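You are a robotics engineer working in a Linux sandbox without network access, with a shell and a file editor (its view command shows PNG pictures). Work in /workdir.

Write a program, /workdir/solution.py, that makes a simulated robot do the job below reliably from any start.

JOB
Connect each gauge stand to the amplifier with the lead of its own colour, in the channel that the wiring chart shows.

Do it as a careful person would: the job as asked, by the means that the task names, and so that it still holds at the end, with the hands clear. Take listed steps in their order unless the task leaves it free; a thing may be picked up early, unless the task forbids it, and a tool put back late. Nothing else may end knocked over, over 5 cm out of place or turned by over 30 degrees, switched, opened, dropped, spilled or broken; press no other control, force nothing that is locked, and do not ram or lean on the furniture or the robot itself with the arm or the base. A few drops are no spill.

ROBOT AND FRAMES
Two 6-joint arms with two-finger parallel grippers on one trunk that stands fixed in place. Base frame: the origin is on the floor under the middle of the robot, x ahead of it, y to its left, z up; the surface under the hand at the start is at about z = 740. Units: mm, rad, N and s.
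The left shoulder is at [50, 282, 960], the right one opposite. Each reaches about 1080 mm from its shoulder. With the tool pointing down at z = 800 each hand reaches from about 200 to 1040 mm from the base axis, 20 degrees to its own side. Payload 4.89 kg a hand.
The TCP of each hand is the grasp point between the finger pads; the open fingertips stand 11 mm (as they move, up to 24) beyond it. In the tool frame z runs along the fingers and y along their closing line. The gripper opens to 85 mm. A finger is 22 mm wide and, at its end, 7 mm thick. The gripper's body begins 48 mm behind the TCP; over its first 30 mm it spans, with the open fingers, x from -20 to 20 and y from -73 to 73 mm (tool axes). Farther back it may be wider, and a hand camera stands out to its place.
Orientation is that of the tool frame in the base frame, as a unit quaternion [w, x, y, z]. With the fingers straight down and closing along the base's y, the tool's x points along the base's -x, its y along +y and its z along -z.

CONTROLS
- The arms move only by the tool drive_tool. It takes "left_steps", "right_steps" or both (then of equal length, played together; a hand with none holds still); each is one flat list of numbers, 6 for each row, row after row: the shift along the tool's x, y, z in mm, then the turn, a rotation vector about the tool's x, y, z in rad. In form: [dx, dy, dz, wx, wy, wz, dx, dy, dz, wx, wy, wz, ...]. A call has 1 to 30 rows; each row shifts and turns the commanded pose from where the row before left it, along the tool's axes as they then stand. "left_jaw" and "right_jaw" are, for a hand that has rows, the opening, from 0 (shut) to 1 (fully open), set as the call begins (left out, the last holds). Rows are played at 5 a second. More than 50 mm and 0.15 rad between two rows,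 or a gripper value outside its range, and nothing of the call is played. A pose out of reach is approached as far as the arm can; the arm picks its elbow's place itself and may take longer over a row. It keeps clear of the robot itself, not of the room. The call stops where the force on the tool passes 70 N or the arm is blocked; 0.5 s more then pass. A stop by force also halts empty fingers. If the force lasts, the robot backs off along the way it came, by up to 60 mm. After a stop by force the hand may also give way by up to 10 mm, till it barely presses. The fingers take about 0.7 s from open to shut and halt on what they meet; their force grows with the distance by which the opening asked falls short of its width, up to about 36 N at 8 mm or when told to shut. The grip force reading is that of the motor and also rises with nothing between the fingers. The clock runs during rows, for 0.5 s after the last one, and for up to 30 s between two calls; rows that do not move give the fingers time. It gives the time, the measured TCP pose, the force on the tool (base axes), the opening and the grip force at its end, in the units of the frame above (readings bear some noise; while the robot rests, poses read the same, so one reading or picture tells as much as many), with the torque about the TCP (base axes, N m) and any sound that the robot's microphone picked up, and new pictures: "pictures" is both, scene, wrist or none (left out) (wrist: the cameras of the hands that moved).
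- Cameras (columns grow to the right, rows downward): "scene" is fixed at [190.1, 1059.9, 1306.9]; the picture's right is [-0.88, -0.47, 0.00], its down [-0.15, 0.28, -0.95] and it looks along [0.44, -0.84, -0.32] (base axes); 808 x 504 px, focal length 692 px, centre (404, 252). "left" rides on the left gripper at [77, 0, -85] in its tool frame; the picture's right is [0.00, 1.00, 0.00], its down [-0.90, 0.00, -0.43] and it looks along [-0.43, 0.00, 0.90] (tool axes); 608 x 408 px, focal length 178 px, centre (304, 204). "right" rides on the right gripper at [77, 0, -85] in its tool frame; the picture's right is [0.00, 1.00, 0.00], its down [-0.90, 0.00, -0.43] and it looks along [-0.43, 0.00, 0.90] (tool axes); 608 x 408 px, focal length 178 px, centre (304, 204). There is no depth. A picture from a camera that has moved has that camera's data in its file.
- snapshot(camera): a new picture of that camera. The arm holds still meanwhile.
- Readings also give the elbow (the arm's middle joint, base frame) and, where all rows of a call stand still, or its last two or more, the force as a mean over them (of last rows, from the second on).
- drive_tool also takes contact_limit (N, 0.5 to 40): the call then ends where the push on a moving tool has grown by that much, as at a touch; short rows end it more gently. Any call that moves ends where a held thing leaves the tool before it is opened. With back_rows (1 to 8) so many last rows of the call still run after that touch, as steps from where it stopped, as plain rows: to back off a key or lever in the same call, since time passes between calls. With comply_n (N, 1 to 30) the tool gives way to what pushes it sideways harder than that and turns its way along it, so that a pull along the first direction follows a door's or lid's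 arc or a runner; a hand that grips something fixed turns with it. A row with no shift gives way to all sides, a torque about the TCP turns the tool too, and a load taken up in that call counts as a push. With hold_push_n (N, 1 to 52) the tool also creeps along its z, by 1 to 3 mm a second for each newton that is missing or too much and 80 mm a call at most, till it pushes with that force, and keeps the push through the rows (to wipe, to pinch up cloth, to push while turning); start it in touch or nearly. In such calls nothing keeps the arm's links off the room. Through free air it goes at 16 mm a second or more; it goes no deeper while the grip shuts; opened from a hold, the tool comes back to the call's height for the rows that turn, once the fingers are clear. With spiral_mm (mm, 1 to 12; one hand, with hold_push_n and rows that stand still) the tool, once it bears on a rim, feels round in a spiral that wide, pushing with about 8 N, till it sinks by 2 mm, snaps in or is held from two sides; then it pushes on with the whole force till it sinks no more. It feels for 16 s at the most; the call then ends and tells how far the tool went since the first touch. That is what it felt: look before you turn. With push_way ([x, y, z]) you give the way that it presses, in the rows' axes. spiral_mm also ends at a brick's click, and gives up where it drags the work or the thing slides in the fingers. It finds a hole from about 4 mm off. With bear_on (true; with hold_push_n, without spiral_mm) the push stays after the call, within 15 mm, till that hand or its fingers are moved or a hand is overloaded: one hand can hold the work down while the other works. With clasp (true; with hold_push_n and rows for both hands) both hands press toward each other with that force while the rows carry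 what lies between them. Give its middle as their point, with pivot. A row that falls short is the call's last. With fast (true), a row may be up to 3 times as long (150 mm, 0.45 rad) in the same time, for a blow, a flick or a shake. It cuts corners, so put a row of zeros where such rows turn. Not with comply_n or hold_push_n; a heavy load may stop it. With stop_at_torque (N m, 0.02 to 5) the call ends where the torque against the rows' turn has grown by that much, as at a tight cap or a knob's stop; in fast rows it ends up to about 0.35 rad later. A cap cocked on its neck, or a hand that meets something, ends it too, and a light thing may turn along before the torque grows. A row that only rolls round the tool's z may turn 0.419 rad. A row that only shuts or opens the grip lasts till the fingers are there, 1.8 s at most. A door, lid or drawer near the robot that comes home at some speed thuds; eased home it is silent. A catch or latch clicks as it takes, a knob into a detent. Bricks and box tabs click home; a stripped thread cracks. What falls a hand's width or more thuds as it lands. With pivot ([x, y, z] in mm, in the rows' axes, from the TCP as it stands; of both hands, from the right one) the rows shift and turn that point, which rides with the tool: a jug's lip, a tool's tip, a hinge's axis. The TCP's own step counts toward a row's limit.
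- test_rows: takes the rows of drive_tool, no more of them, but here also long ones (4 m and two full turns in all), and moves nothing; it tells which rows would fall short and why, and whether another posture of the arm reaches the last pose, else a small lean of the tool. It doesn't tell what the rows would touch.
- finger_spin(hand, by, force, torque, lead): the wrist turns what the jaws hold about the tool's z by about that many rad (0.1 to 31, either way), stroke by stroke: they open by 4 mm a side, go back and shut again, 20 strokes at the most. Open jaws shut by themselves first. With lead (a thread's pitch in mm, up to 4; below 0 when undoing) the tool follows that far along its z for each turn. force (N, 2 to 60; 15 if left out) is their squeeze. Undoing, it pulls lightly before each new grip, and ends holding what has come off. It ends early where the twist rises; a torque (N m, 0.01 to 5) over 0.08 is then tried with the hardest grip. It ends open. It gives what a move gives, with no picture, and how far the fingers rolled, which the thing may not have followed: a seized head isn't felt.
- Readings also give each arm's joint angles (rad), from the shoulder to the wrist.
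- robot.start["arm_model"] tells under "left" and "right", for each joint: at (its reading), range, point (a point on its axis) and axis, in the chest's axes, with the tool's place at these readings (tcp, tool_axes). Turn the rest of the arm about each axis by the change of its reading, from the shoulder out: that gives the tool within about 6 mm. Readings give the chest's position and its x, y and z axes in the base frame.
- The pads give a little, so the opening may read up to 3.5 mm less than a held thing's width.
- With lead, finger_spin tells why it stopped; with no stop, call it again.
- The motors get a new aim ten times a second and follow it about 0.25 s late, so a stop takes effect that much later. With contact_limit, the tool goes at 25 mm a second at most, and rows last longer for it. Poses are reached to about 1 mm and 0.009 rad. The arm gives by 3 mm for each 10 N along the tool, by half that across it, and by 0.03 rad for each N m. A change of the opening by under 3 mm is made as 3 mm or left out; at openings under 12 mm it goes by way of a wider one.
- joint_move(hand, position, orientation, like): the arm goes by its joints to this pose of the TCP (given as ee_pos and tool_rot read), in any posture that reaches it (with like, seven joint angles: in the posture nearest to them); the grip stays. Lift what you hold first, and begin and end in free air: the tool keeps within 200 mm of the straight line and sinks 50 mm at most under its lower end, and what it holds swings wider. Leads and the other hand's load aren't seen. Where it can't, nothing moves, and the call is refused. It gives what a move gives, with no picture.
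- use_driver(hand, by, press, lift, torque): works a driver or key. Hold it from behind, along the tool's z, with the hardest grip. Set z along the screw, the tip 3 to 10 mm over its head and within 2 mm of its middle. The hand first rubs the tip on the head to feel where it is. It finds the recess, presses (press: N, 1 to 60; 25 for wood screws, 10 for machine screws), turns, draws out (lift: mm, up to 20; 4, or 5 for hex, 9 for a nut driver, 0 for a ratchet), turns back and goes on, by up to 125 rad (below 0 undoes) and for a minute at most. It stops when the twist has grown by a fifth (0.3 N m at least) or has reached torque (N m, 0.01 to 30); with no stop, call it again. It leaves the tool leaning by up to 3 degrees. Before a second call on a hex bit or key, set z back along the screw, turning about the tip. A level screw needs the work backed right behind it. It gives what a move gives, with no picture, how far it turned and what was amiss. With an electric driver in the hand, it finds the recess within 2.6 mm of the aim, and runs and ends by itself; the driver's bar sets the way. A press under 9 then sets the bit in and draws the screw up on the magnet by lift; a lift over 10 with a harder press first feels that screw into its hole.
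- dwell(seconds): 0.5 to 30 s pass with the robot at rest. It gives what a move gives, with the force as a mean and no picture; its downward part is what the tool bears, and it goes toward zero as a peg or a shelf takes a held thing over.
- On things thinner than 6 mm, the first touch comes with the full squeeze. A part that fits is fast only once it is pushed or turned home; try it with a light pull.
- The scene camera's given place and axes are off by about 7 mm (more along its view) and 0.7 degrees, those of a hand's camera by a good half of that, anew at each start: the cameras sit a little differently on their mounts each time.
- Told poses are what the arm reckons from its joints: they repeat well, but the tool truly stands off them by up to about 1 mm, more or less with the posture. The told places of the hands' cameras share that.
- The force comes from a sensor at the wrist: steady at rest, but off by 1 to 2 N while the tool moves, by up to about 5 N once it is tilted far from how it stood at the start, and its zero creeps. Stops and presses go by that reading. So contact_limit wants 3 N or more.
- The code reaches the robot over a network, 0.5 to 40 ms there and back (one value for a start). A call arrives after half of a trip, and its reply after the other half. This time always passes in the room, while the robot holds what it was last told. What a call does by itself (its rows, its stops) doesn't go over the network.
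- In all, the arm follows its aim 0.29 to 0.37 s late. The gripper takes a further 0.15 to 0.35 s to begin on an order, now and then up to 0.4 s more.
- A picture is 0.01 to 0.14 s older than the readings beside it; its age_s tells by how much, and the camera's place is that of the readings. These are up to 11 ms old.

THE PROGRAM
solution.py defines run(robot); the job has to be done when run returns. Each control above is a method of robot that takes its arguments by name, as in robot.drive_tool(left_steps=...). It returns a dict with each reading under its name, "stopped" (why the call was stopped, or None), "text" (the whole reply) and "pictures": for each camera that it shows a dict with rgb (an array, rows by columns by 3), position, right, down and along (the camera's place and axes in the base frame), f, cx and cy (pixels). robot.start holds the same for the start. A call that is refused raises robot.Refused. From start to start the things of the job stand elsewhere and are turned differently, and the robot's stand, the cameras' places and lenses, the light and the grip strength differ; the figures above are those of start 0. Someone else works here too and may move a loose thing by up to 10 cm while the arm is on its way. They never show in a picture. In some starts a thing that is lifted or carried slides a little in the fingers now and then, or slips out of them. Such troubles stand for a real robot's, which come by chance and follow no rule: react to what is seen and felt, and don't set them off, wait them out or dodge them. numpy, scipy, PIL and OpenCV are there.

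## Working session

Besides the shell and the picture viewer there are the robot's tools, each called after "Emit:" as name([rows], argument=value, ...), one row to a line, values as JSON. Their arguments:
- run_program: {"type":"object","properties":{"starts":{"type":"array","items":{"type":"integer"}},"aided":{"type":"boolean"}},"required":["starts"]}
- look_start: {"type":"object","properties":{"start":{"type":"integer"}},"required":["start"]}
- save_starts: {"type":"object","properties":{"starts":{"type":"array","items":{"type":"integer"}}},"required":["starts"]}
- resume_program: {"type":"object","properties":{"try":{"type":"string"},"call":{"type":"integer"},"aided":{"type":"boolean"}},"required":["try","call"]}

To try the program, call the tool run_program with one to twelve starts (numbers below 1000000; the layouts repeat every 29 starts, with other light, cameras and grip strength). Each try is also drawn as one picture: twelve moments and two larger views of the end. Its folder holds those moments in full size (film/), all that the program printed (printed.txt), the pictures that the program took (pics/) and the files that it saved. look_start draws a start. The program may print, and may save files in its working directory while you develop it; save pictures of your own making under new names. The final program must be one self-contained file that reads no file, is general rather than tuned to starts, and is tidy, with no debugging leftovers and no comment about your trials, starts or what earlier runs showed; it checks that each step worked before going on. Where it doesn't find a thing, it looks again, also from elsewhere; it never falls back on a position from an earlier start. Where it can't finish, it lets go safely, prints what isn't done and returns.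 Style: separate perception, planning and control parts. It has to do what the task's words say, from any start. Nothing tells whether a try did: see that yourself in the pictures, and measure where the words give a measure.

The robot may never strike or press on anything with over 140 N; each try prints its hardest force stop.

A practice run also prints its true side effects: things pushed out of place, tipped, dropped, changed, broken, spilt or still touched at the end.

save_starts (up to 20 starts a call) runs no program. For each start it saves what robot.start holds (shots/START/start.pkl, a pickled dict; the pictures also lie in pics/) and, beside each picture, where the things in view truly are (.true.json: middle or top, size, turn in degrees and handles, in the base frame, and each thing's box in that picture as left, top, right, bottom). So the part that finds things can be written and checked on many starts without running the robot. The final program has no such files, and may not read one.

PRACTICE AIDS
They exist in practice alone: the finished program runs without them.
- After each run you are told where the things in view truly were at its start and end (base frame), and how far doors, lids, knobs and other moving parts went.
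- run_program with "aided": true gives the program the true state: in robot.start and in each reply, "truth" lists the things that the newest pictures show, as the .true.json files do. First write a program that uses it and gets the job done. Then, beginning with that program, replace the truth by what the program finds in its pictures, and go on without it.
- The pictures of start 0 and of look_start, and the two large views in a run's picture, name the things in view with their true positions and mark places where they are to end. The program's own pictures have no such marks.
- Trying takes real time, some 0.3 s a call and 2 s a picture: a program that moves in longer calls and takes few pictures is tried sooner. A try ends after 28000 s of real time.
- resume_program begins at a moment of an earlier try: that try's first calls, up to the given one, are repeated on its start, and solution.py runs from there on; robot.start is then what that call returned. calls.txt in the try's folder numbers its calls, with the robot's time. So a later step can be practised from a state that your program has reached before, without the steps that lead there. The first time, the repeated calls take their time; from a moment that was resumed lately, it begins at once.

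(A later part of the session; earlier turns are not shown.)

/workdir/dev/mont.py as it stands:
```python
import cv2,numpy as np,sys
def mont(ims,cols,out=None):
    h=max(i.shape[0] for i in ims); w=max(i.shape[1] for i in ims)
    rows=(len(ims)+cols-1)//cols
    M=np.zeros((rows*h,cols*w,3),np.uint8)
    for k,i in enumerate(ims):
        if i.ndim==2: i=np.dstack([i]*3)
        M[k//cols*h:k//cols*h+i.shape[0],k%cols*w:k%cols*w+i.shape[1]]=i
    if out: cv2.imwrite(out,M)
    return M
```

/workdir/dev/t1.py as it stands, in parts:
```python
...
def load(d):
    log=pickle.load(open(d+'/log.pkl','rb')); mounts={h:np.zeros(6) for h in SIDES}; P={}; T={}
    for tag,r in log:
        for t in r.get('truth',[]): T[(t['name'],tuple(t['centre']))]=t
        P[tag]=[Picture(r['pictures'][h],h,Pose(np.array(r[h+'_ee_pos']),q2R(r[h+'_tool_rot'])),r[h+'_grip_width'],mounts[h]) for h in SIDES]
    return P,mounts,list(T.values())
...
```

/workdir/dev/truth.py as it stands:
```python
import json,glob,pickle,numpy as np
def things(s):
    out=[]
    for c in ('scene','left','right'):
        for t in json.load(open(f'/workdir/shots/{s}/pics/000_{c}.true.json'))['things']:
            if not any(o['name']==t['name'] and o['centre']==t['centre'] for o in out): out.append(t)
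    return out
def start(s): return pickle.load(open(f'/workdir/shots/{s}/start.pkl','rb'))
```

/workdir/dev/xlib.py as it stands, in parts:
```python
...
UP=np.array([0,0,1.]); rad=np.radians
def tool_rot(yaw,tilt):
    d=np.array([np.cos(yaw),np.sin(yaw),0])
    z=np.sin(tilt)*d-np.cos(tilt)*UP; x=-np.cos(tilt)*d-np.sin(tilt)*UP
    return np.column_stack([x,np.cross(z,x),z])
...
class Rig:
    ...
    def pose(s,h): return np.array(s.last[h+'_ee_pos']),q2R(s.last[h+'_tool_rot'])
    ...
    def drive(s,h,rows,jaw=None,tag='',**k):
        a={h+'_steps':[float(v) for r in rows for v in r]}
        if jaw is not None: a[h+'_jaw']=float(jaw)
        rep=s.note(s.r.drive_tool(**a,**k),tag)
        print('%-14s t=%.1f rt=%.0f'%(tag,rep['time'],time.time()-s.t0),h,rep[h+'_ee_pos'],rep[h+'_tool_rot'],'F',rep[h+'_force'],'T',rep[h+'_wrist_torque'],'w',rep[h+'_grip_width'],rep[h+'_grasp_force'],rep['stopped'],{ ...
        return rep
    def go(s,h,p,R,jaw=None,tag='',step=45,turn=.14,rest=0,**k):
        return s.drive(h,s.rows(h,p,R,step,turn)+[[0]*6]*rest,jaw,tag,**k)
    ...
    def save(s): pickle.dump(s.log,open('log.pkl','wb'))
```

```bash
cd /workdir/dev; ls ../runs/008_start8 ../runs/008_start8/pics ../runs/005_start0 ../runs/005_start0/pics ../runs/004_start0/pics; cat e2.py e3.py; python3 -c "
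from truth import *
st=start(0)
print(st.keys()); print(st['arm_model']['left'])
for t in things(0): print(t)
"
```

```text
../runs/004_start0/pics:
000_left.json
000_left.png
000_right.json
000_right.png
000_scene.json
000_scene.png
001_left.json
001_left.png
002_left.json
002_left.png
003_left.json
003_left.png
004_left.json
004_left.png
004_scene.json
004_scene.png
005_left.json
005_left.png
006_left.json
006_left.png
007_left.json
007_left.png
010_left.json
010_left.png
011_left.json
011_left.png
014_left.json
014_left.png
015_left.json
015_left.png
017_left.json
017_left.png
019_left.json
019_left.png
019_scene.json
019_scene.png
020_left.json
020_left.png
020_scene.json
020_scene.png
022_left.json
022_left.png
022_scene.json
022_scene.png

../runs/005_start0:
calls.txt
film
film.png
log.pkl
pics
printed.txt
solution.py

../runs/005_start0/pics:
000_left.json
000_left.png
000_right.json
000_right.png
000_scene.json
000_scene.png
002_left.json
002_left.png
004_left.json
004_left.png
005_left.json
005_left.png
006_left.json
006_left.png
006_scene.json
006_scene.png
007_left.json
007_left.png
007_scene.json
007_scene.png
008_left.json
008_left.png
008_scene.json
008_scene.png
009_right.json
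009_right.png
011_left.json
011_left.png
011_scene.json
011_scene.png
012_right.json
012_right.png
013_left.json
013_left.png
014_right.json
014_right.png
015_left.json
015_left.png
016_left.json
016_left.png
018_right.json
018_right.png
019_left.json
019_left.png
020_left.json
020_left.png
021_right.json
021_right.png
022_left.json
022_left.png
023_left.json
023_left.png
025_right.json
025_right.png
026_left.json
026_left.png
027_left.json
027_left.png
028_right.json
028_right.png
029_left.json
029_left.png
031_left.json
031_left.png
032_right.json
032_right.png
033_left.json
033_left.png
034_left.json
034_left.png
035_right.json
035_right.png
036_left.json
036_left.png
036_scene.json
036_scene.png
037_left.json
037_left.png
037_scene.json
037_scene.png
038_right.json
038_right.png

../runs/008_start8:
cal.pkl
calls.txt
film
film.png
log.pkl
notes.txt
pics
printed.txt
solution.py

../runs/008_start8/pics:
000_left.json
000_left.png
000_right.json
000_right.png
000_scene.json
000_scene.png
001_left.json
001_left.png
001_right.json
001_right.png
002_left.json
002_left.png
002_right.json
002_right.png
003_left.json
003_left.png
003_right.json
003_right.png
005_left.json
005_left.png
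005_right.json
005_right.png
006_left.json
006_left.png
006_right.json
006_right.png
007_left.json
007_left.png
007_right.json
007_right.png
009_left.json
009_left.png
009_right.json
009_right.png
def show(rep):
    for t in rep.get('truth',[]) if isinstance(rep.get('truth'),list) else rep['truth']['things']:
        if 'blue' in t['name'] or 'gauge' in t['name']: print('     ',{k:v for k,v in t.items() if k not in('box','size')})
def run(robot):
    g=Rig(robot); TILT=rad(20)
    try:
        L='left'
        def hv(a): return np.array([np.cos(a),np.sin(a),0])
        a=rad(-109); R=tool_rot(a,TILT); b=np.array([760,82,747.])-7*hv(a)
        grip=np.array([3.,0,20.3])
        g.go('right',[640,-300,900],tool_rot(rad(60),rad(35)),tag='rlook')
        g.go(L,b-R@grip+70*UP,R,jaw=.4,tag='above',pictures='wrist',rest=2)
        g.go(L,b-R@grip+10*UP,R,tag='low',pictures='wrist',rest=2)
        g.go(L,b-R@grip,R,tag='down',step=3,contact_limit=4,pictures='wrist')
        r=g.drive(L,[[0]*6]*1,jaw=0,tag='shut',pictures='both'); show(r)
        r=g.go(L,b-R@grip+60*UP,R,tag='lift',step=15,pictures='both',rest=2); show(r)
        S=np.array([832.2,235.6,785.]); a=rad(-4); R=tool_rot(a,TILT); d=hv(a)
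        r=g.go(L,S-75*d-R@grip+15*UP,R,tag='carry',step=20,turn=.1,pictures='both',rest=2); show(r)
        g.go('right',[720,20,830],tool_rot(rad(70),rad(35)),tag='rlook',pictures='wrist')
        r=g.go(L,S-52*d-R@grip,R,tag='pre',step=10,rest=2)
        r=g.go(L,S-52*d-R@grip,R,tag='pre',step=10,pictures='both',rest=2); show(r); g.snap('right')
        for k in range(48,10,-3):
            r=g.go(L,S-k*d-R@grip,R,tag='in%d'%k,step=1.5,pictures='wrist',rest=2)
            if 'ound' in r['text'] or 'click' in r['text']: print(r['text'])
            if k%2==0: g.snap('right')
            if r['left_force'][0]<-40: break
        show(r)
        r=g.drive(L,[[0]*6]*1,jaw=.3,tag='open',pictures='both'); show(r)
        p,_=g.pose(L)
        r=g.go(L,p+60*UP-20*d,R,tag='up',step=15,pictures='both',rest=2); show(r);g.snap('right')
    finally: g.save()
def show(rep,w='gauge'):
    for t in rep['truth']:
        if w in t['name']: print('     ',{k:v for k,v in t.items() if k not in('box','size')})
def hv(a): return np.array([np.cos(a),np.sin(a),0])
def run(robot):
    g=Rig(robot); TILT=rad(20)
    try:
        L='left'
        R=tool_rot(0,TILT)
        g.go(L,[700,200,900],R,jaw=0,tag='free',rest=2)
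        for row in [[0]*6]*3+[[0,.3,0,0,0,0]]*6+[[0,-.3,0,0,0,0]]*4+[[0,20,0,0,0,0],[0,-20,0,0,0,0]]*2+[[0,0,.5,0,0,0]]*4:
            r=g.drive(L,[row],tag=str(row[:3])); print('          ',r['left_joint angles'])
        r=g.note(robot.dwell(seconds=1)); print(r['text'])
        grip=np.array([3.,0,20.3])
        for S,a in (([865.8,54.5,785.],-12),([850.3,363.1,795.],-3)):
            S=np.array(S); R=tool_rot(rad(a),TILT); d=hv(rad(a))
            g.go(L,S-50*d-R@grip+60*UP,R,tag='above')
            g.go(L,S-20*d-R@grip,R,tag='pre')
            g.go(L,S-R@grip,R,tag='touch',step=3,contact_limit=4)
            for k in range(10):
                r=g.drive(L,[list(R.T@d*1.5)+[0,0,0]]+[[0]*6]*2,tag='push')
                if r['left_force'][0]<-50: break
            r=g.go(L,S-50*d-R@grip+60*UP,R,tag='back',pictures='both'); show(r)
    finally: g.save()
dict_keys(['stopped', 'text', 'time', 'left_ee_pos', 'left_tool_rot', 'left_force', 'left_wrist_torque', 'left_grip_width', 'left_grasp_force', 'left_joint angles', 'left_elbow', 'right_ee_pos', 'right_tool_rot', 'right_force', 'right_wrist_torque', 'right_grip_width', 'right_grasp_force', 'right_joint angles', 'right_elbow', 'chest position', 'chest axes', 'pictures', 'arm_model'])
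{'at': [0.07714, 0.08238, 0.0, 1.76662, 1.84935, 1.57115, 0.07383], 'range': [[-2.96706, 2.96706], [-1.65806, 1.95477], [0.0, 0.0], [0.03491, 2.86234], [-1.15192, 4.76475], [-2.96706, 2.96706], [-3.05433, 3.05433]], 'point': [[60.0, 420.0, 0.0], [49.4, 282.4, 0.0], [49.4, 282.4, 0.0], [94.3, 410.3, 423.6], [470.1, 381.3, 315.9], [460.3, 254.7, 315.9], [560.1, 247.0, 216.0]], 'axis': [[0.0, 0.0, -1.0], [0.077, 0.997, 0.0], [0.0, 0.0, 0.0], [0.077, 0.997, 0.0], [-0.077, -0.997, 0.0], [0.997, -0.077, 0.0004], [-0.0005, -0.0004, 1.0]], 'slides': [False, False, False, False, False, False, False], 'tcp': [560.2, 247.0, 73.9], 'tool_axes': [[-1.0, 0.0033, -0.0005], [0.0033, 1.0, 0.0004], [0.0005, 0.0004, -1.0]]}
{'name': 'red lead', 'centre': [670.0, -226.0, 743.0], 'corners': [[655.0, -105.0, 747.0], [653.0, -332.0, 742.0], [681.0, -332.0, 742.0], [697.0, -107.0, 747.0]], 'top_z': 747.0, 'box': [456, 276, 516, 313]}
{'name': 'red plug', 'centre': [657.0, -70.0, 747.0], 'size': [14.0, 14.0, 74.0], 'yaw': 3.0, 'tilt': 90, 'foot_top_z': [740.0, 754.0], 'box': [458, 312, 477, 328]}
{'name': 'red plug', 'centre': [699.0, -72.0, 747.0], 'size': [14.0, 14.0, 74.0], 'yaw': 3.0, 'tilt': 90, 'foot_top_z': [740.0, 754.0], 'box': [438, 307, 457, 323]}
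{'name': 'blue lead', 'centre': [808.0, 224.0, 743.0], 'corners': [[805.0, 334.0, 742.0], [773.0, 115.0, 747.0], [811.0, 99.0, 747.0], [829.0, 331.0, 742.0]], 'top_z': 747.0, 'box': [262, 338, 366, 404]}
{'name': 'blue plug', 'centre': [760.0, 82.0, 747.0], 'size': [14.0, 14.0, 74.0], 'yaw': -19.0, 'tilt': 90, 'foot_top_z': [740.0, 754.0], 'box': [364, 333, 397, 348]}
{'name': 'blue plug', 'centre': [798.0, 67.0, 747.0], 'size': [14.0, 14.0, 74.0], 'yaw': 157.0, 'tilt': 90, 'foot_top_z': [739.0, 754.0], 'box': [350, 326, 383, 341]}
{'name': 'yellow lead', 'centre': [706.0, 235.0, 743.0], 'corners': [[707.0, 342.0, 742.0], [666.0, 121.0, 747.0], [707.0, 114.0, 747.0], [733.0, 338.0, 742.0]], 'top_z': 747.0, 'box': [311, 353, 419, 423]}
{'name': 'yellow plug', 'centre': [660.0, 86.0, 747.0], 'size': [14.0, 14.0, 74.0], 'yaw': 164.0, 'tilt': 90, 'foot_top_z': [740.0, 754.0], 'box': [416, 344, 443, 362]}
{'name': 'yellow plug', 'centre': [702.0, 80.0, 747.0], 'size': [14.0, 14.0, 74.0], 'yaw': -5.0, 'tilt': 90, 'foot_top_z': [740.0, 754.0], 'box': [397, 338, 423, 356]}
{'name': 'green lead', 'centre': [751.0, -245.0, 743.0], 'corners': [[776.0, -127.0, 747.0], [734.0, -125.0, 747.0], [736.0, -352.0, 742.0], [761.0, -349.0, 742.0]], 'top_z': 747.0, 'box': [425, 268, 484, 303]}
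{'name': 'green plug', 'centre': [735.0, -90.0, 747.0], 'size': [14.0, 14.0, 74.0], 'yaw': 5.0, 'tilt': 90, 'foot_top_z': [740.0, 754.0], 'box': [425, 301, 444, 316]}
{'name': 'green plug', 'centre': [777.0, -92.0, 747.0], 'size': [14.0, 14.0, 74.0], 'yaw': 175.0, 'tilt': 90, 'foot_top_z': [740.0, 754.0], 'box': [406, 297, 426, 312]}
{'name': 'gauge stand', 'centre': [925.0, -141.0, 834.0], 'size': [80.0, 110.0, 189.0], 'yaw': -109.0, 'tilt': 0, 'foot_top_z': [740.0, 929.0], 'box': [335, 204, 395, 296]}
{'name': 'gauge stand', 'centre': [961.0, -271.0, 834.0], 'size': [80.0, 110.0, 189.0], 'yaw': -101.0, 'tilt': 0, 'foot_top_z': [740.0, 929.0], 'box': [357, 189, 408, 272]}
{'name': 'gauge stand', 'centre': [889.0, 234.0, 834.0], 'size': [80.0, 110.0, 189.0], 'yaw': -94.0, 'tilt': 0, 'foot_top_z': [740.0, 929.0], 'box': [229, 261, 310, 380]}
{'name': 'gauge stand', 'centre': [907.0, 361.0, 834.0], 'size': [80.0, 110.0, 189.0], 'yaw': -93.0, 'tilt': 0, 'foot_top_z': [740.0, 929.0], 'box': [163, 285, 253, 416]}
```

View /workdir/start0/pics/000_scene.png

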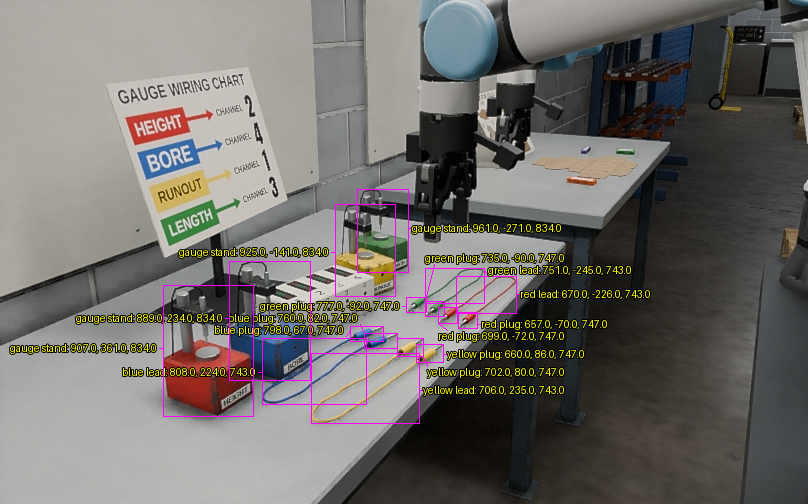

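```bash
cd /workdir/dev; cat > t3.py <<'EOF'
from t1 import *
from mont import *
def loadcal(d):
    P,mounts,T=load(d); boxes,m=pickle.load(open(d+'/cal.pkl','rb'))
    for h in m: mounts[h][:]=m[h]
    return P,boxes,T
def bgr(p): return np.clip(p.rgb[...,::-1]*190,0,255).astype(np.uint8)
if __name__=='__main__':
    ims=[]
    for d in sorted(glob.glob('../runs/008_*'))[:6]:
        P,boxes,T=loadcal(d)
        ims+= [bgr(p)[::-1,::-1] for p in P['top']]
    mont(ims[:6],2,'m0.png'); mont(ims[6:],2,'m1.png')
EOF
python3 t3.py
```

```text
(no output)
```

View /workdir/dev/m0.png

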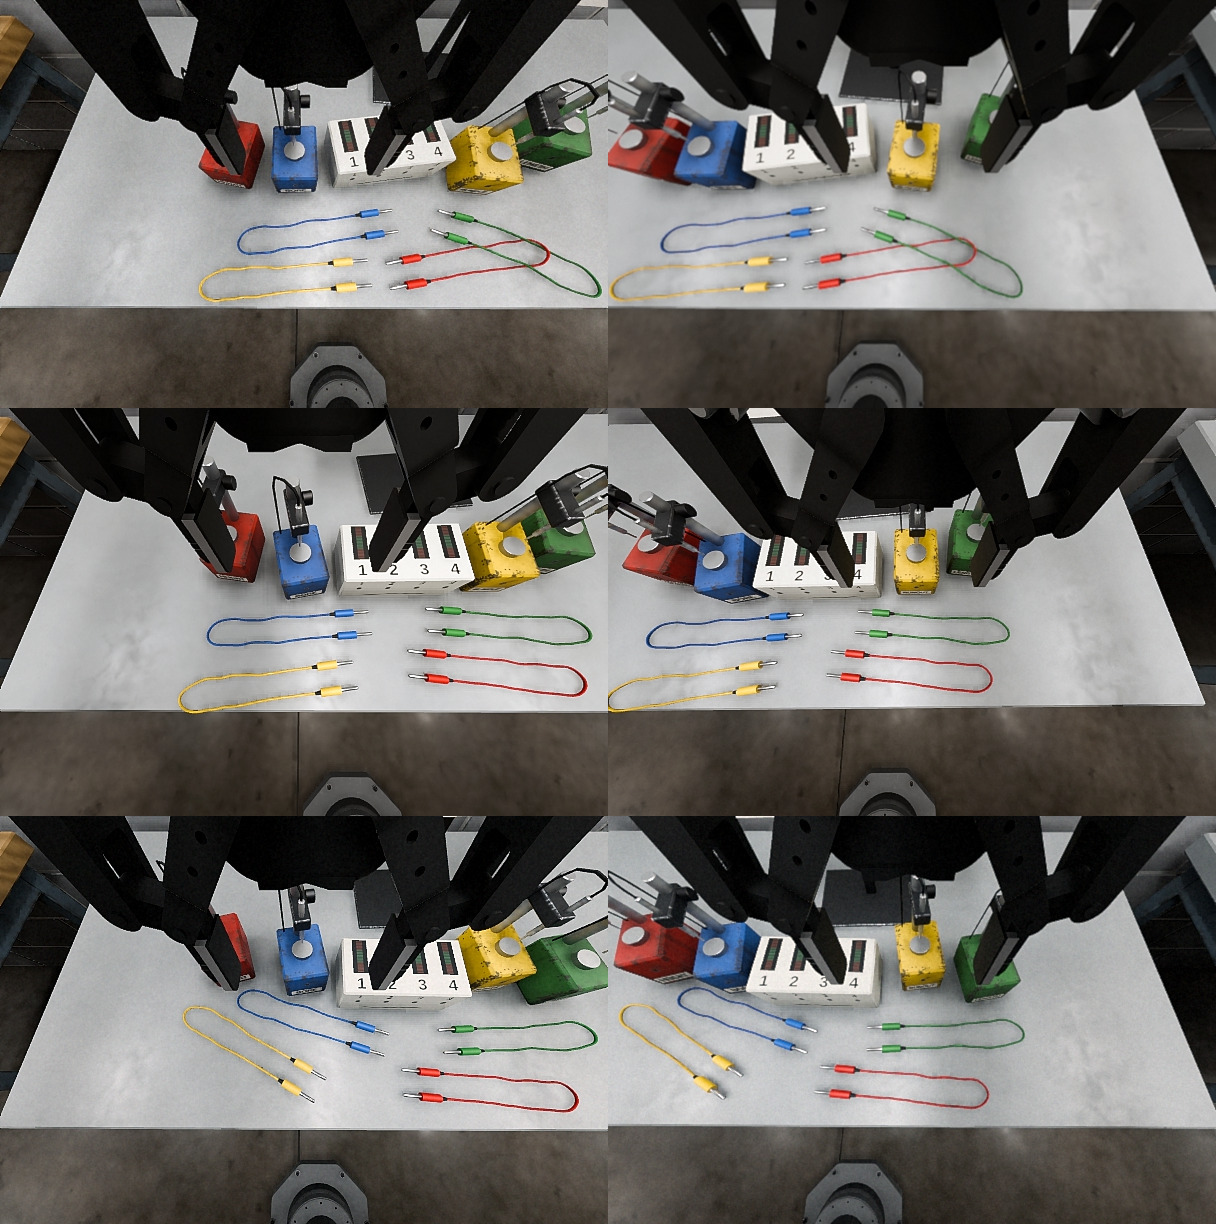

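View /workdir/dev/m1.png

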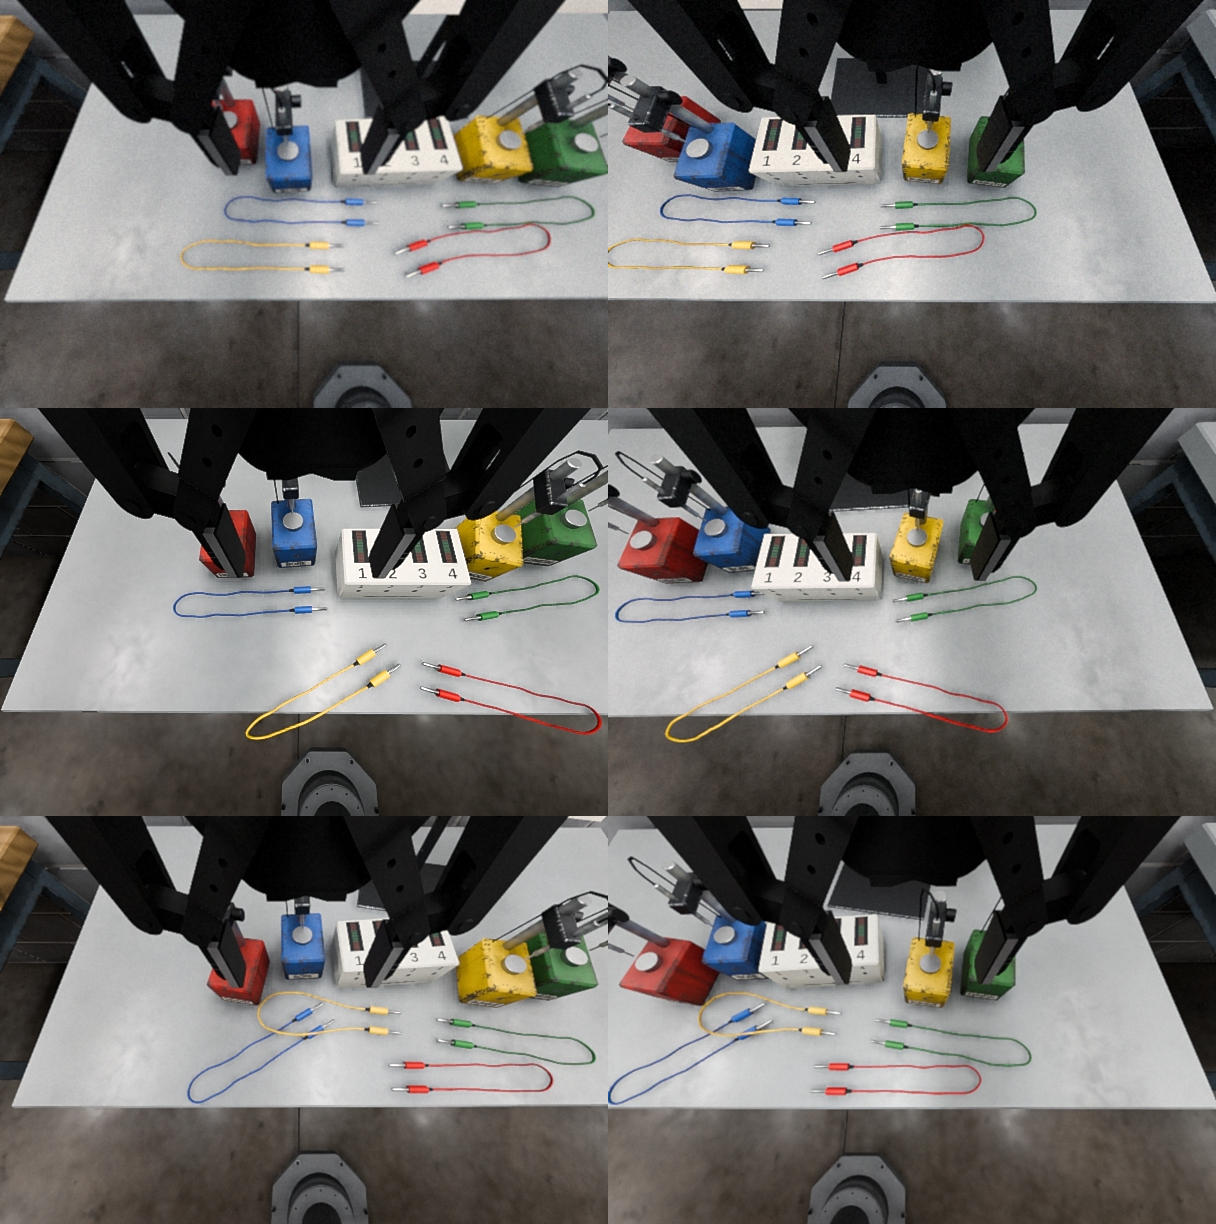

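```bash
cd /workdir/dev; cat ../runs/005_start0/printed.txt | cut -c1-230 | head -70; python3 - <<'EOF'
import cv2
from mont import *
ims=[cv2.imread('../runs/005_start0/pics/%s.png'%n)[::-1,::-1] for n in ('002_left','004_left','006_left','008_left','011_left','022_left')]
mont(ims,2,'m0.png')
EOF
```

```text
rlook          t=2.5 rt=2 right [639.7, -300.3, 899.8] [0.261, -0.477, 0.826, 0.149] F [-1.3, 0.2, 0.5] T [-0.08, -0.14, -0.1] w 85.0 0.0 None {}
above          t=6.4 rt=5 left [763.6, 92.6, 836.9] [0.1, 0.802, 0.572, -0.141] F [-0.5, -1.1, 1.2] T [0.26, -0.06, 0.03] w 33.6 0.1 None {}
low            t=7.9 rt=7 left [763.8, 92.8, 777.7] [0.1, 0.802, 0.572, -0.141] F [-0.7, -1.0, 1.4] T [0.27, -0.1, 0.04] w 33.6 0.1 None {}
down           t=9.4 rt=9 left [763.9, 92.9, 767.0] [0.1, 0.802, 0.572, -0.141] F [0.0, -1.3, 0.9] T [0.28, 0.01, 0.01] w 33.6 0.1 None {}
shut           t=10.7 rt=11 left [763.8, 92.9, 767.0] [0.103, 0.801, 0.572, -0.142] F [-0.5, -0.9, 0.7] T [0.25, -0.07, 0.04] w 14.0 35.9 None {}
      {'name': 'blue lead', 'centre': [807.0, 225.0, 743.0], 'corners': [[806.0, 334.0, 742.0], [772.0, 115.0, 747.0], [811.0, 99.0, 747.0], [829.0, 331.0, 742.0]], 'top_z': 747.0}
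      {'name': 'blue plug', 'centre': [760.0, 81.0, 747.0], 'yaw': -19.0, 'tilt': 90, 'foot_top_z': [740.0, 754.0]}
      {'name': 'blue plug', 'centre': [798.0, 67.0, 747.0], 'yaw': 156.0, 'tilt': 90, 'foot_top_z': [740.0, 754.0]}
      {'name': 'gauge amplifier', 'centre': [922.0, 44.0, 776.0], 'yaw': -102.0, 'tilt': 0, 'foot_top_z': [740.0, 812.0]}
      {'name': 'gauge stand', 'centre': [889.0, 234.0, 834.0], 'yaw': -94.0, 'tilt': 0, 'foot_top_z': [740.0, 929.0]}
      {'name': 'gauge stand', 'centre': [925.0, -141.0, 834.0], 'yaw': -109.0, 'tilt': 0, 'foot_top_z': [740.0, 929.0]}
      {'name': 'gauge stand', 'centre': [907.0, 361.0, 834.0], 'yaw': -93.0, 'tilt': 0, 'foot_top_z': [740.0, 929.0]}
lift           t=12.8 rt=16 left [764.0, 92.1, 827.6] [0.103, 0.801, 0.572, -0.142] F [0.2, -0.5, 0.6] T [0.19, 0.03, -0.01] w 14.0 35.7 None {}
      {'name': 'blue lead', 'centre': [804.0, 222.0, 758.0], 'corners': [[793.0, 327.0, 744.0], [771.0, 114.0, 808.0], [812.0, 99.0, 747.0], [824.0, 322.0, 742.0]], 'top_z': 808.0}
      {'name': 'blue plug', 'centre': [760.0, 81.0, 808.0], 'yaw': -18.0, 'tilt': 90, 'foot_top_z': [800.0, 815.0]}
      {'name': 'blue plug', 'centre': [799.0, 66.0, 747.0], 'yaw': -18.0, 'tilt': 90, 'foot_top_z': [740.0, 754.0]}
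      {'name': 'gauge amplifier', 'centre': [922.0, 44.0, 776.0], 'yaw': -102.0, 'tilt': 0, 'foot_top_z': [740.0, 812.0]}
      {'name': 'gauge stand', 'centre': [889.0, 234.0, 834.0], 'yaw': -94.0, 'tilt': 0, 'foot_top_z': [740.0, 929.0]}
      {'name': 'gauge stand', 'centre': [925.0, -141.0, 834.0], 'yaw': -109.0, 'tilt': 0, 'foot_top_z': [740.0, 929.0]}
      {'name': 'gauge stand', 'centre': [907.0, 361.0, 834.0], 'yaw': -93.0, 'tilt': 0, 'foot_top_z': [740.0, 929.0]}
carry          t=17.8 rt=29 left [753.0, 241.0, 819.9] [0.174, 0.034, 0.984, -0.004] F [0.8, -0.9, 1.0] T [0.09, 0.13, 0.05] w 14.0 36.4 None {}
      {'name': 'blue lead', 'centre': [768.0, 263.0, 753.0], 'corners': [[812.0, 345.0, 745.0], [692.0, 305.0, 757.0], [806.0, 103.0, 747.0], [806.0, 103.0, 747.0]], 'top_z': 800.0}
      {'name': 'blue plug', 'centre': [767.0, 241.0, 800.0], 'yaw': 81.0, 'tilt': 90, 'foot_top_z': [793.0, 807.0]}
      {'name': 'blue plug', 'centre': [798.0, 69.0, 747.0], 'yaw': 166.0, 'tilt': 90, 'foot_top_z': [739.0, 755.0]}
      {'name': 'gauge stand', 'centre': [889.0, 234.0, 834.0], 'yaw': -94.0, 'tilt': 0, 'foot_top_z': [740.0, 929.0]}
      {'name': 'gauge stand', 'centre': [907.0, 361.0, 834.0], 'yaw': -93.0, 'tilt': 0, 'foot_top_z': [740.0, 929.0]}
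      {'name': 'gauge amplifier', 'centre': [922.0, 44.0, 776.0], 'yaw': -102.0, 'tilt': 0, 'foot_top_z': [740.0, 812.0]}
      {'name': 'gauge stand', 'centre': [961.0, -271.0, 834.0], 'yaw': -101.0, 'tilt': 0, 'foot_top_z': [740.0, 929.0]}
rlook          t=21.0 rt=37 right [720.4, 19.0, 830.0] [0.244, -0.547, 0.782, 0.172] F [-2.4, -2.4, -0.2] T [0.29, -0.3, -0.11] w 85.0 0.0 None {}
pre            t=22.7 rt=41 left [776.3, 239.2, 805.6] [0.174, 0.034, 0.984, -0.004] F [0.6, -0.2, 1.1] T [-0.02, 0.12, 0.02] w 14.0 35.7 None {}
pre            t=24.0 rt=45 left [775.9, 240.4, 805.8] [0.173, 0.037, 0.984, -0.009] F [1.2, -0.8, 0.7] T [0.06, 0.17, 0.03] w 14.0 35.9 None {}
      {'name': 'blue lead', 'centre': [771.0, 263.0, 750.0], 'corners': [[812.0, 346.0, 743.0], [705.0, 311.0, 751.0], [806.0, 103.0, 747.0], [806.0, 103.0, 747.0]], 'top_z': 786.0}
      {'name': 'blue plug', 'centre': [790.0, 241.0, 785.0], 'yaw': 79.0, 'tilt': 90, 'foot_top_z': [778.0, 793.0]}
      {'name': 'blue plug', 'centre': [799.0, 69.0, 747.0], 'yaw': 167.0, 'tilt': 90, 'foot_top_z': [739.0, 755.0]}
      {'name': 'gauge stand', 'centre': [889.0, 234.0, 834.0], 'yaw': -94.0, 'tilt': 0, 'foot_top_z': [740.0, 929.0]}
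      {'name': 'gauge stand', 'centre': [907.0, 361.0, 834.0], 'yaw': -93.0, 'tilt': 0, 'foot_top_z': [740.0, 929.0]}
      {'name': 'gauge amplifier', 'centre': [922.0, 44.0, 776.0], 'yaw': -102.0, 'tilt': 0, 'foot_top_z': [740.0, 812.0]}
      {'name': 'gauge stand', 'centre': [925.0, -141.0, 834.0], 'yaw': -109.0, 'tilt': 0, 'foot_top_z': [740.0, 929.0]}
in48           t=25.9 rt=49 left [780.1, 239.1, 804.6] [0.173, 0.032, 0.984, -0.008] F [0.6, -1.0, 1.3] T [0.09, 0.16, 0.05] w 14.0 35.4 None {}
in45           t=27.6 rt=54 left [783.5, 238.1, 805.4] [0.174, 0.034, 0.984, -0.002] F [0.0, -0.9, 1.3] T [0.06, 0.04, 0.04] w 14.0 36.1 None {}
in42           t=29.1 rt=58 left [785.9, 239.1, 804.3] [0.174, 0.035, 0.984, -0.008] F [0.4, -0.6, 1.6] T [0.03, 0.12, 0.02] w 14.0 36.3 None {}
in39           t=30.9 rt=63 left [789.5, 239.0, 805.6] [0.174, 0.035, 0.984, -0.008] F [0.7, -0.8, 0.5] T [0.03, 0.12, 0.01] w 14.0 36.1 None {}
in36           t=32.4 rt=66 left [792.1, 238.5, 805.2] [0.172, 0.035, 0.984, -0.003] F [0.6, 0.6, 2.0] T [0.09, 0.11, 0.09] w 14.0 36.3 None {}
in33           t=34.1 rt=70 left [793.9, 238.2, 804.9] [0.172, 0.035, 0.985, -0.007] F [-4.4, -0.3, 2.1] T [0.09, 0.13, 0.07] w 14.0 35.8 None {}
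in30           t=35.8 rt=74 left [797.9, 238.0, 804.4] [0.169, 0.034, 0.985, -0.007] F [-6.2, 0.3, 0.9] T [0.14, 0.23, 0.11] w 14.0 36.1 None {}
in27           t=37.5 rt=79 left [800.2, 238.1, 804.7] [0.174, 0.034, 0.984, -0.006] F [-7.1, -0.3, -0.5] T [0.1, 0.23, 0.06] w 14.0 35.8 None {}
in24           t=39.2 rt=83 left [801.9, 237.4, 804.8] [0.171, 0.033, 0.985, -0.005] F [-13.8, 2.2, 0.6] T [0.15, 0.27, 0.15] w 14.0 35.9 None {}
in21           t=41.1 rt=89 left [807.3, 237.2, 805.1] [0.169, 0.034, 0.985, -0.006] F [-16.3, 0.8, 0.1] T [0.19, 0.38, 0.11] w 14.0 36.3 None {}
in18           t=42.6 rt=92 left [809.7, 236.9, 804.9] [0.175, 0.034, 0.984, -0.006] F [-16.3, 1.5, 0.7] T [0.09, 0.39, 0.07] w 14.0 35.7 None {}
in15           t=44.3 rt=96 left [813.1, 237.1, 804.9] [0.174, 0.034, 0.984, -0.006] F [-16.6, 0.9, 0.8] T [0.07, 0.46, 0.03] w 14.0 35.7 None {'heard': 'snap'}
in12           t=46.0 rt=99 left [813.3, 237.0, 805.2] [0.171, 0.034, 0.985, -0.006] F [-23.1, 2.2, 0.5] T [0.13, 0.51, 0.04] w 14.0 36.2 None {}
      {'name': 'blue lead', 'centre': [775.0, 267.0, 750.0], 'corners': [[745.0, 344.0, 744.0], [801.0, 114.0, 747.0], [801.0, 114.0, 747.0], [807.0, 357.0, 743.0]], 'top_z': 785.0}
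      {'name': 'blue plug', 'centre': [826.0, 237.0, 785.0], 'yaw': 91.0, 'tilt': 90, 'foot_top_z': [778.0, 792.0]}
      {'name': 'blue plug', 'centre': [798.0, 79.0, 747.0], 'yaw': 174.0, 'tilt': 90, 'foot_top_z': [739.0, 755.0]}
      {'name': 'gauge stand', 'centre': [889.0, 234.0, 834.0], 'yaw': -94.0, 'tilt': 0, 'foot_top_z': [740.0, 929.0]}
      {'name': 'gauge stand', 'centre': [907.0, 361.0, 834.0], 'yaw': -93.0, 'tilt': 0, 'foot_top_z': [740.0, 929.0]}
      {'name': 'gauge amplifier', 'centre': [922.0, 44.0, 776.0], 'yaw': -102.0, 'tilt': 0, 'foot_top_z': [740.0, 812.0]}
      {'name': 'gauge stand', 'centre': [925.0, -141.0, 834.0], 'yaw': -109.0, 'tilt': 0, 'foot_top_z': [740.0, 929.0]}
open           t=47.8 rt=102 left [813.3, 237.1, 805.3] [0.171, 0.034, 0.985, -0.006] F [0.3, -0.8, 1.0] T [0.07, 0.07, 0.03] w 25.5 0.1 None {}
      {'name': 'blue lead', 'centre': [775.0, 267.0, 750.0], 'corners': [[745.0, 344.0, 744.0], [801.0, 114.0, 747.0], [801.0, 114.0, 747.0], [807.0, 357.0, 743.0]], 'top_z': 785.0}
      {'name': 'blue plug', 'centre': [826.0, 237.0, 785.0], 'yaw': 89.0, 'tilt': 90, 'foot_top_z': [778.0, 792.0]}
      {'name': 'blue plug', 'centre': [798.0, 79.0, 747.0], 'yaw': 174.0, 'tilt': 90, 'foot_top_z': [739.0, 755.0]}
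      {'name': 'gauge stand', 'centre': [889.0, 234.0, 834.0], 'yaw': -94.0, 'tilt': 0, 'foot_top_z': [740.0, 929.0]}
      {'name': 'gauge stand', 'centre': [907.0, 361.0, 834.0], 'yaw': -93.0, 'tilt': 0, 'foot_top_z': [740.0, 929.0]}
      {'name': 'gauge amplifier', 'centre': [922.0, 44.0, 776.0], 'yaw': -102.0, 'tilt': 0, 'foot_top_z': [740.0, 812.0]}
      {'name': 'gauge stand', 'centre': [925.0, -141.0, 834.0], 'yaw': -109.0, 'tilt': 0, 'foot_top_z': [740.0, 929.0]}
up             t=49.9 rt=104 left [800.3, 238.6, 867.0] [0.186, 0.036, 0.982, -0.008] F [0.2, -0.1, 0.6] T [-0.02, 0.03, -0.01] w 25.5 0.1 None {}
      {'name': 'blue lead', 'centre': [775.0, 267.0, 750.0], 'corners': [[745.0, 344.0, 744.0], [801.0, 114.0, 747.0], [801.0, 114.0, 747.0], [807.0, 357.0, 743.0]], 'top_z': 785.0}
      {'name': 'blue plug', 'centre': [826.0, 238.0, 785.0], 'yaw': 89.0, 'tilt': 90, 'foot_top_z': [778.0, 792.0]}
      {'name': 'blue plug', 'centre': [798.0, 79.0, 747.0], 'yaw': 174.0, 'tilt': 90, 'foot_top_z': [739.0, 755.0]}
```

View /workdir/dev/m0.png

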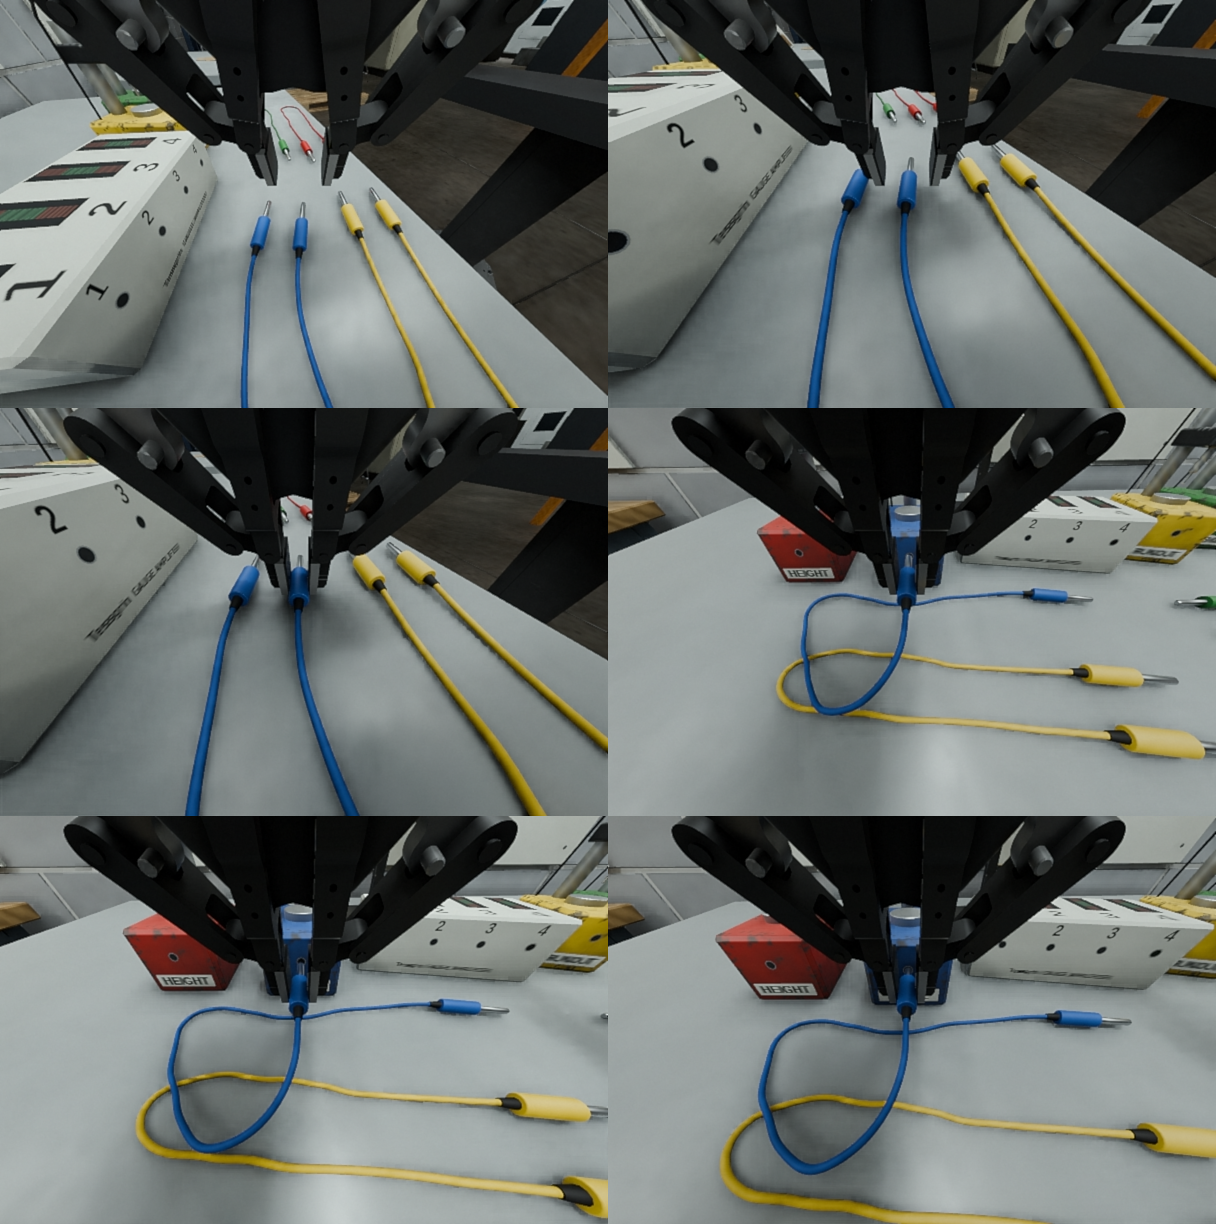

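```bash
cd /workdir/dev; head -14 ../runs/005_start0/calls.txt | cut -c1-150; cat > e5.py <<'EOF'
def hv(a): return np.array([np.cos(a),np.sin(a),0])
def run(robot):
    g=Rig(robot); L='left'; f=open('notes.txt','w')
    grip=np.array([3.,0,20.3]); S=np.array([833.6,235.5,785.]); a=rad(-4); R=tool_rot(a,rad(20)); d=hv(a); n=hv(a+np.pi/2)
    def rel():
        p,Q=g.pose(L); tip=p+Q@(grip+45.5*R.T@d)-S
        return np.round([tip@d,tip@n,tip[2]],1)
    def rep(tag,r): print(tag,'t',r['time'],'tip',rel(),'F',r['left_force'],r['left_wrist_torque'],r.get('heard'),(r['stopped'] or '')[:300],file=f,flush=True)
    try:
        for dy,dz in ((0,0),(2,0),(3,0),(4,0),(-3,0),(0,2),(0,3),(0,-2),(0,-3),(0,4.5)):
            T=S-52*d+dy*n+dz*UP-R@grip
            g.go(L,T,R,step=6,rest=1); r=g.go(L,T,R,rest=1); rep('pre %s %s'%(dy,dz),r)
            r=g.drive(L,[list(R.T@d*2)+[0,0,0]]*8,contact_limit=6); rep('   in',r)
            g.drive(L,[list(-R.T@d*4)+[0,0,0]]*(2 if r['stopped'] else 4))
        T=S-48*d+3*n+3*UP-R@grip
        g.go(L,T,R,step=6,rest=1); r=g.go(L,T,R,rest=1,pictures='wrist'); rep('pre spiral',r)
        r=g.drive(L,[[0]*6]*5,hold_push_n=10,spiral_mm=7,push_way=[float(v) for v in R.T@d],pictures='wrist'); rep('spiral',r); print(r['text'],file=f)
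        for k in range(16):
            r=g.drive(L,[list(R.T@d*2)+[0,0,0]]); rep('push',r)
            if r.get('heard') or r['left_force'][0]<-26: break
        for k in range(22):
            r=g.drive(L,[list(-R.T@d*1.2)+[0,0,0]]); rep('pull',r)
    finally: g.save()
EOF
cat xlib.py e5.py > ../solution.py
```

```text
1 2.5 s drive_tool
2 6.4 s drive_tool
3 7.9 s drive_tool
4 9.4 s drive_tool
5 10.7 s drive_tool
6 12.8 s drive_tool
7 17.8 s drive_tool
8 21.0 s drive_tool
9 22.7 s drive_tool
10 24.0 s drive_tool
11 24.0 s snapshot
12 25.9 s drive_tool
13 25.9 s snapshot
14 27.6 s drive_tool
```

Emit:
resume_program(try="005_start0", call=10, aided=true)

```text
start 0: the program ran to its end; ended at 116 s after 77 calls; force stops 0; side effects: gauge lead blue a is still touched; picture: runs/009_start0/film.png
truly, at the start (base frame, mm): red lead middle [670.0, -226.0, 743.0]; red plug middle [657.0, -70.0, 747.0], turned 3.0 degrees; red plug middle [699.0, -72.0, 747.0], turned 3.0 degrees; blue lead middle [808.0, 224.0, 743.0]; blue plug middle [760.0, 82.0, 747.0], turned -19.0 degrees; blue plug middle [798.0, 67.0, 747.0], turned 157.0 degrees; yellow lead middle [706.0, 235.0, 743.0]; yellow plug middle [660.0, 86.0, 747.0], turned 164.0 degrees; yellow plug middle [702.0, 80.0, 747.0], turned -5.0 degrees; green lead middle [751.0, -245.0, 743.0]; green plug middle [735.0, -90.0, 747.0], turned 5.0 degrees; green plug middle [777.0, -92.0, 747.0], turned 175.0 degrees; gauge stand middle [925.0, -141.0, 834.0], turned -109.0 degrees; gauge stand middle [961.0, -271.0, 834.0], turned -101.0 degrees; gauge stand middle [889.0, 234.0, 834.0], turned -94.0 degrees; gauge stand middle [907.0, 361.0, 834.0], turned -93.0 degrees
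truly, at the end (base frame, mm): red lead middle [670.0, -226.0, 743.0]; red plug middle [657.0, -70.0, 747.0], turned 3.0 degrees; red plug middle [699.0, -72.0, 747.0], turned 3.0 degrees; blue lead middle [771.0, 270.0, 751.0]; blue plug middle [811.0, 239.0, 786.0], turned 48.0 degrees; blue plug middle [798.0, 81.0, 747.0], turned 174.0 degrees; yellow lead middle [706.0, 235.0, 743.0]; yellow plug middle [660.0, 86.0, 747.0], turned 164.0 degrees; yellow plug middle [702.0, 80.0, 747.0], turned -2.0 degrees; green lead middle [751.0, -245.0, 743.0]; green plug middle [735.0, -90.0, 747.0], turned 5.0 degrees; green plug middle [777.0, -92.0, 747.0], turned 175.0 degrees; gauge stand middle [889.0, 234.0, 834.0], turned -94.0 degrees; gauge stand middle [907.0, 361.0, 834.0], turned -93.0 degrees; gauge amplifier middle [922.0, 44.0, 776.0], turned -102.0 degrees; gauge stand middle [925.0, -141.0, 834.0], turned -109.0 degrees
 237.7, 806.4] [0.152, 0.039, 0.987, -0.015] F [4.1, -2.1, -2.8] T [0.11, 0.11, 0.05] w 14.0 35.9 None {}
               t=103.1 rt=206 left [813.9, 237.7, 806.6] [0.153, 0.039, 0.987, -0.015] F [6.4, -1.0, -3.7] T [0.03, 0.04, 0.04] w 14.0 36.0 None {}
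               t=104.0 rt=207 left [813.8, 237.7, 806.6] [0.156, 0.039, 0.987, -0.015] F [10.5, -2.2, -4.8] T [0.02, -0.08, 0.06] w 14.0 35.4 None {}
               t=104.8 rt=209 left [813.6, 237.8, 806.7] [0.157, 0.038, 0.987, -0.015] F [13.6, -1.7, -5.4] T [0.03, -0.13, 0.08] w 14.0 35.4 None {}
               t=105.7 rt=211 left [813.4, 237.8, 806.8] [0.159, 0.038, 0.986, -0.015] F [17.6, -2.9, -5.8] T [0.02, -0.25, 0.11] w 14.0 35.9 None {}
               t=106.6 rt=213 left [813.1, 237.8, 807.0] [0.162, 0.038, 0.986, -0.016] F [22.0, -4.2, -6.6] T [0.0, -0.29, 0.12] w 14.0 35.8 None {}
               t=107.5 rt=215 left [811.9, 237.8, 807.3] [0.162, 0.038, 0.986, -0.015] F [20.9, -3.4, -4.1] T [0.09, -0.29, 0.14] w 14.0 36.0 None {}
               t=108.4 rt=216 left [811.8, 237.8, 807.3] [0.163, 0.038, 0.986, -0.016] F [22.1, -4.4, -4.4] T [0.04, -0.3, 0.12] w 14.0 35.7 None {}
               t=109.3 rt=219 left [810.2, 238.0, 807.3] [0.163, 0.038, 0.986, -0.016] F [21.8, -5.1, -4.4] T [0.07, -0.37, 0.11] w 14.0 36.2 None {}
               t=110.2 rt=221 left [809.0, 238.1, 807.4] [0.163, 0.038, 0.986, -0.016] F [21.3, -3.6, -4.4] T [0.04, -0.39, 0.13] w 14.0 36.4 None {}
               t=111.1 rt=224 left [808.0, 237.9, 807.7] [0.163, 0.037, 0.986, -0.015] F [21.4, -3.0, -4.1] T [0.02, -0.34, 0.14] w 14.0 35.9 None {}
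               t=112.0 rt=226 left [806.7, 238.0, 807.7] [0.163, 0.037, 0.986, -0.015] F [22.0, -3.4, -4.0] T [0.07, -0.36, 0.14] w 14.0 35.3 None {}
               t=112.9 rt=228 left [805.5, 238.2, 807.5] [0.163, 0.037, 0.986, -0.015] F [22.1, -3.3, -4.0] T [0.07, -0.34, 0.15] w 14.0 36.1 None {}
               t=113.8 rt=230 left [804.3, 238.3, 807.7] [0.164, 0.038, 0.986, -0.016] F [22.3, -4.4, -3.5] T [-0.02, -0.39, 0.09] w 14.0 35.8 None {}
               t=114.7 rt=232 left [802.9, 238.3, 807.8] [0.163, 0.037, 0.986, -0.015] F [21.4, -3.0, -4.1] T [0.0, -0.4, 0.12] w 14.0 36.0 None {}
               t=115.5 rt=235 left [798.7, 238.9, 808.8] [0.159, 0.039, 0.986, -0.016] F [11.1, -1.3, -2.4] T [0.08, -0.1, 0.08] w 14.0 35.8 None {}
               t=116.5 rt=238 left [797.5, 238.9, 808.5] [0.158, 0.039, 0.986, -0.016] F [10.9, -3.2, -0.9] T [0.11, -0.07, 0.04] w 14.0 35.8 None {}
```

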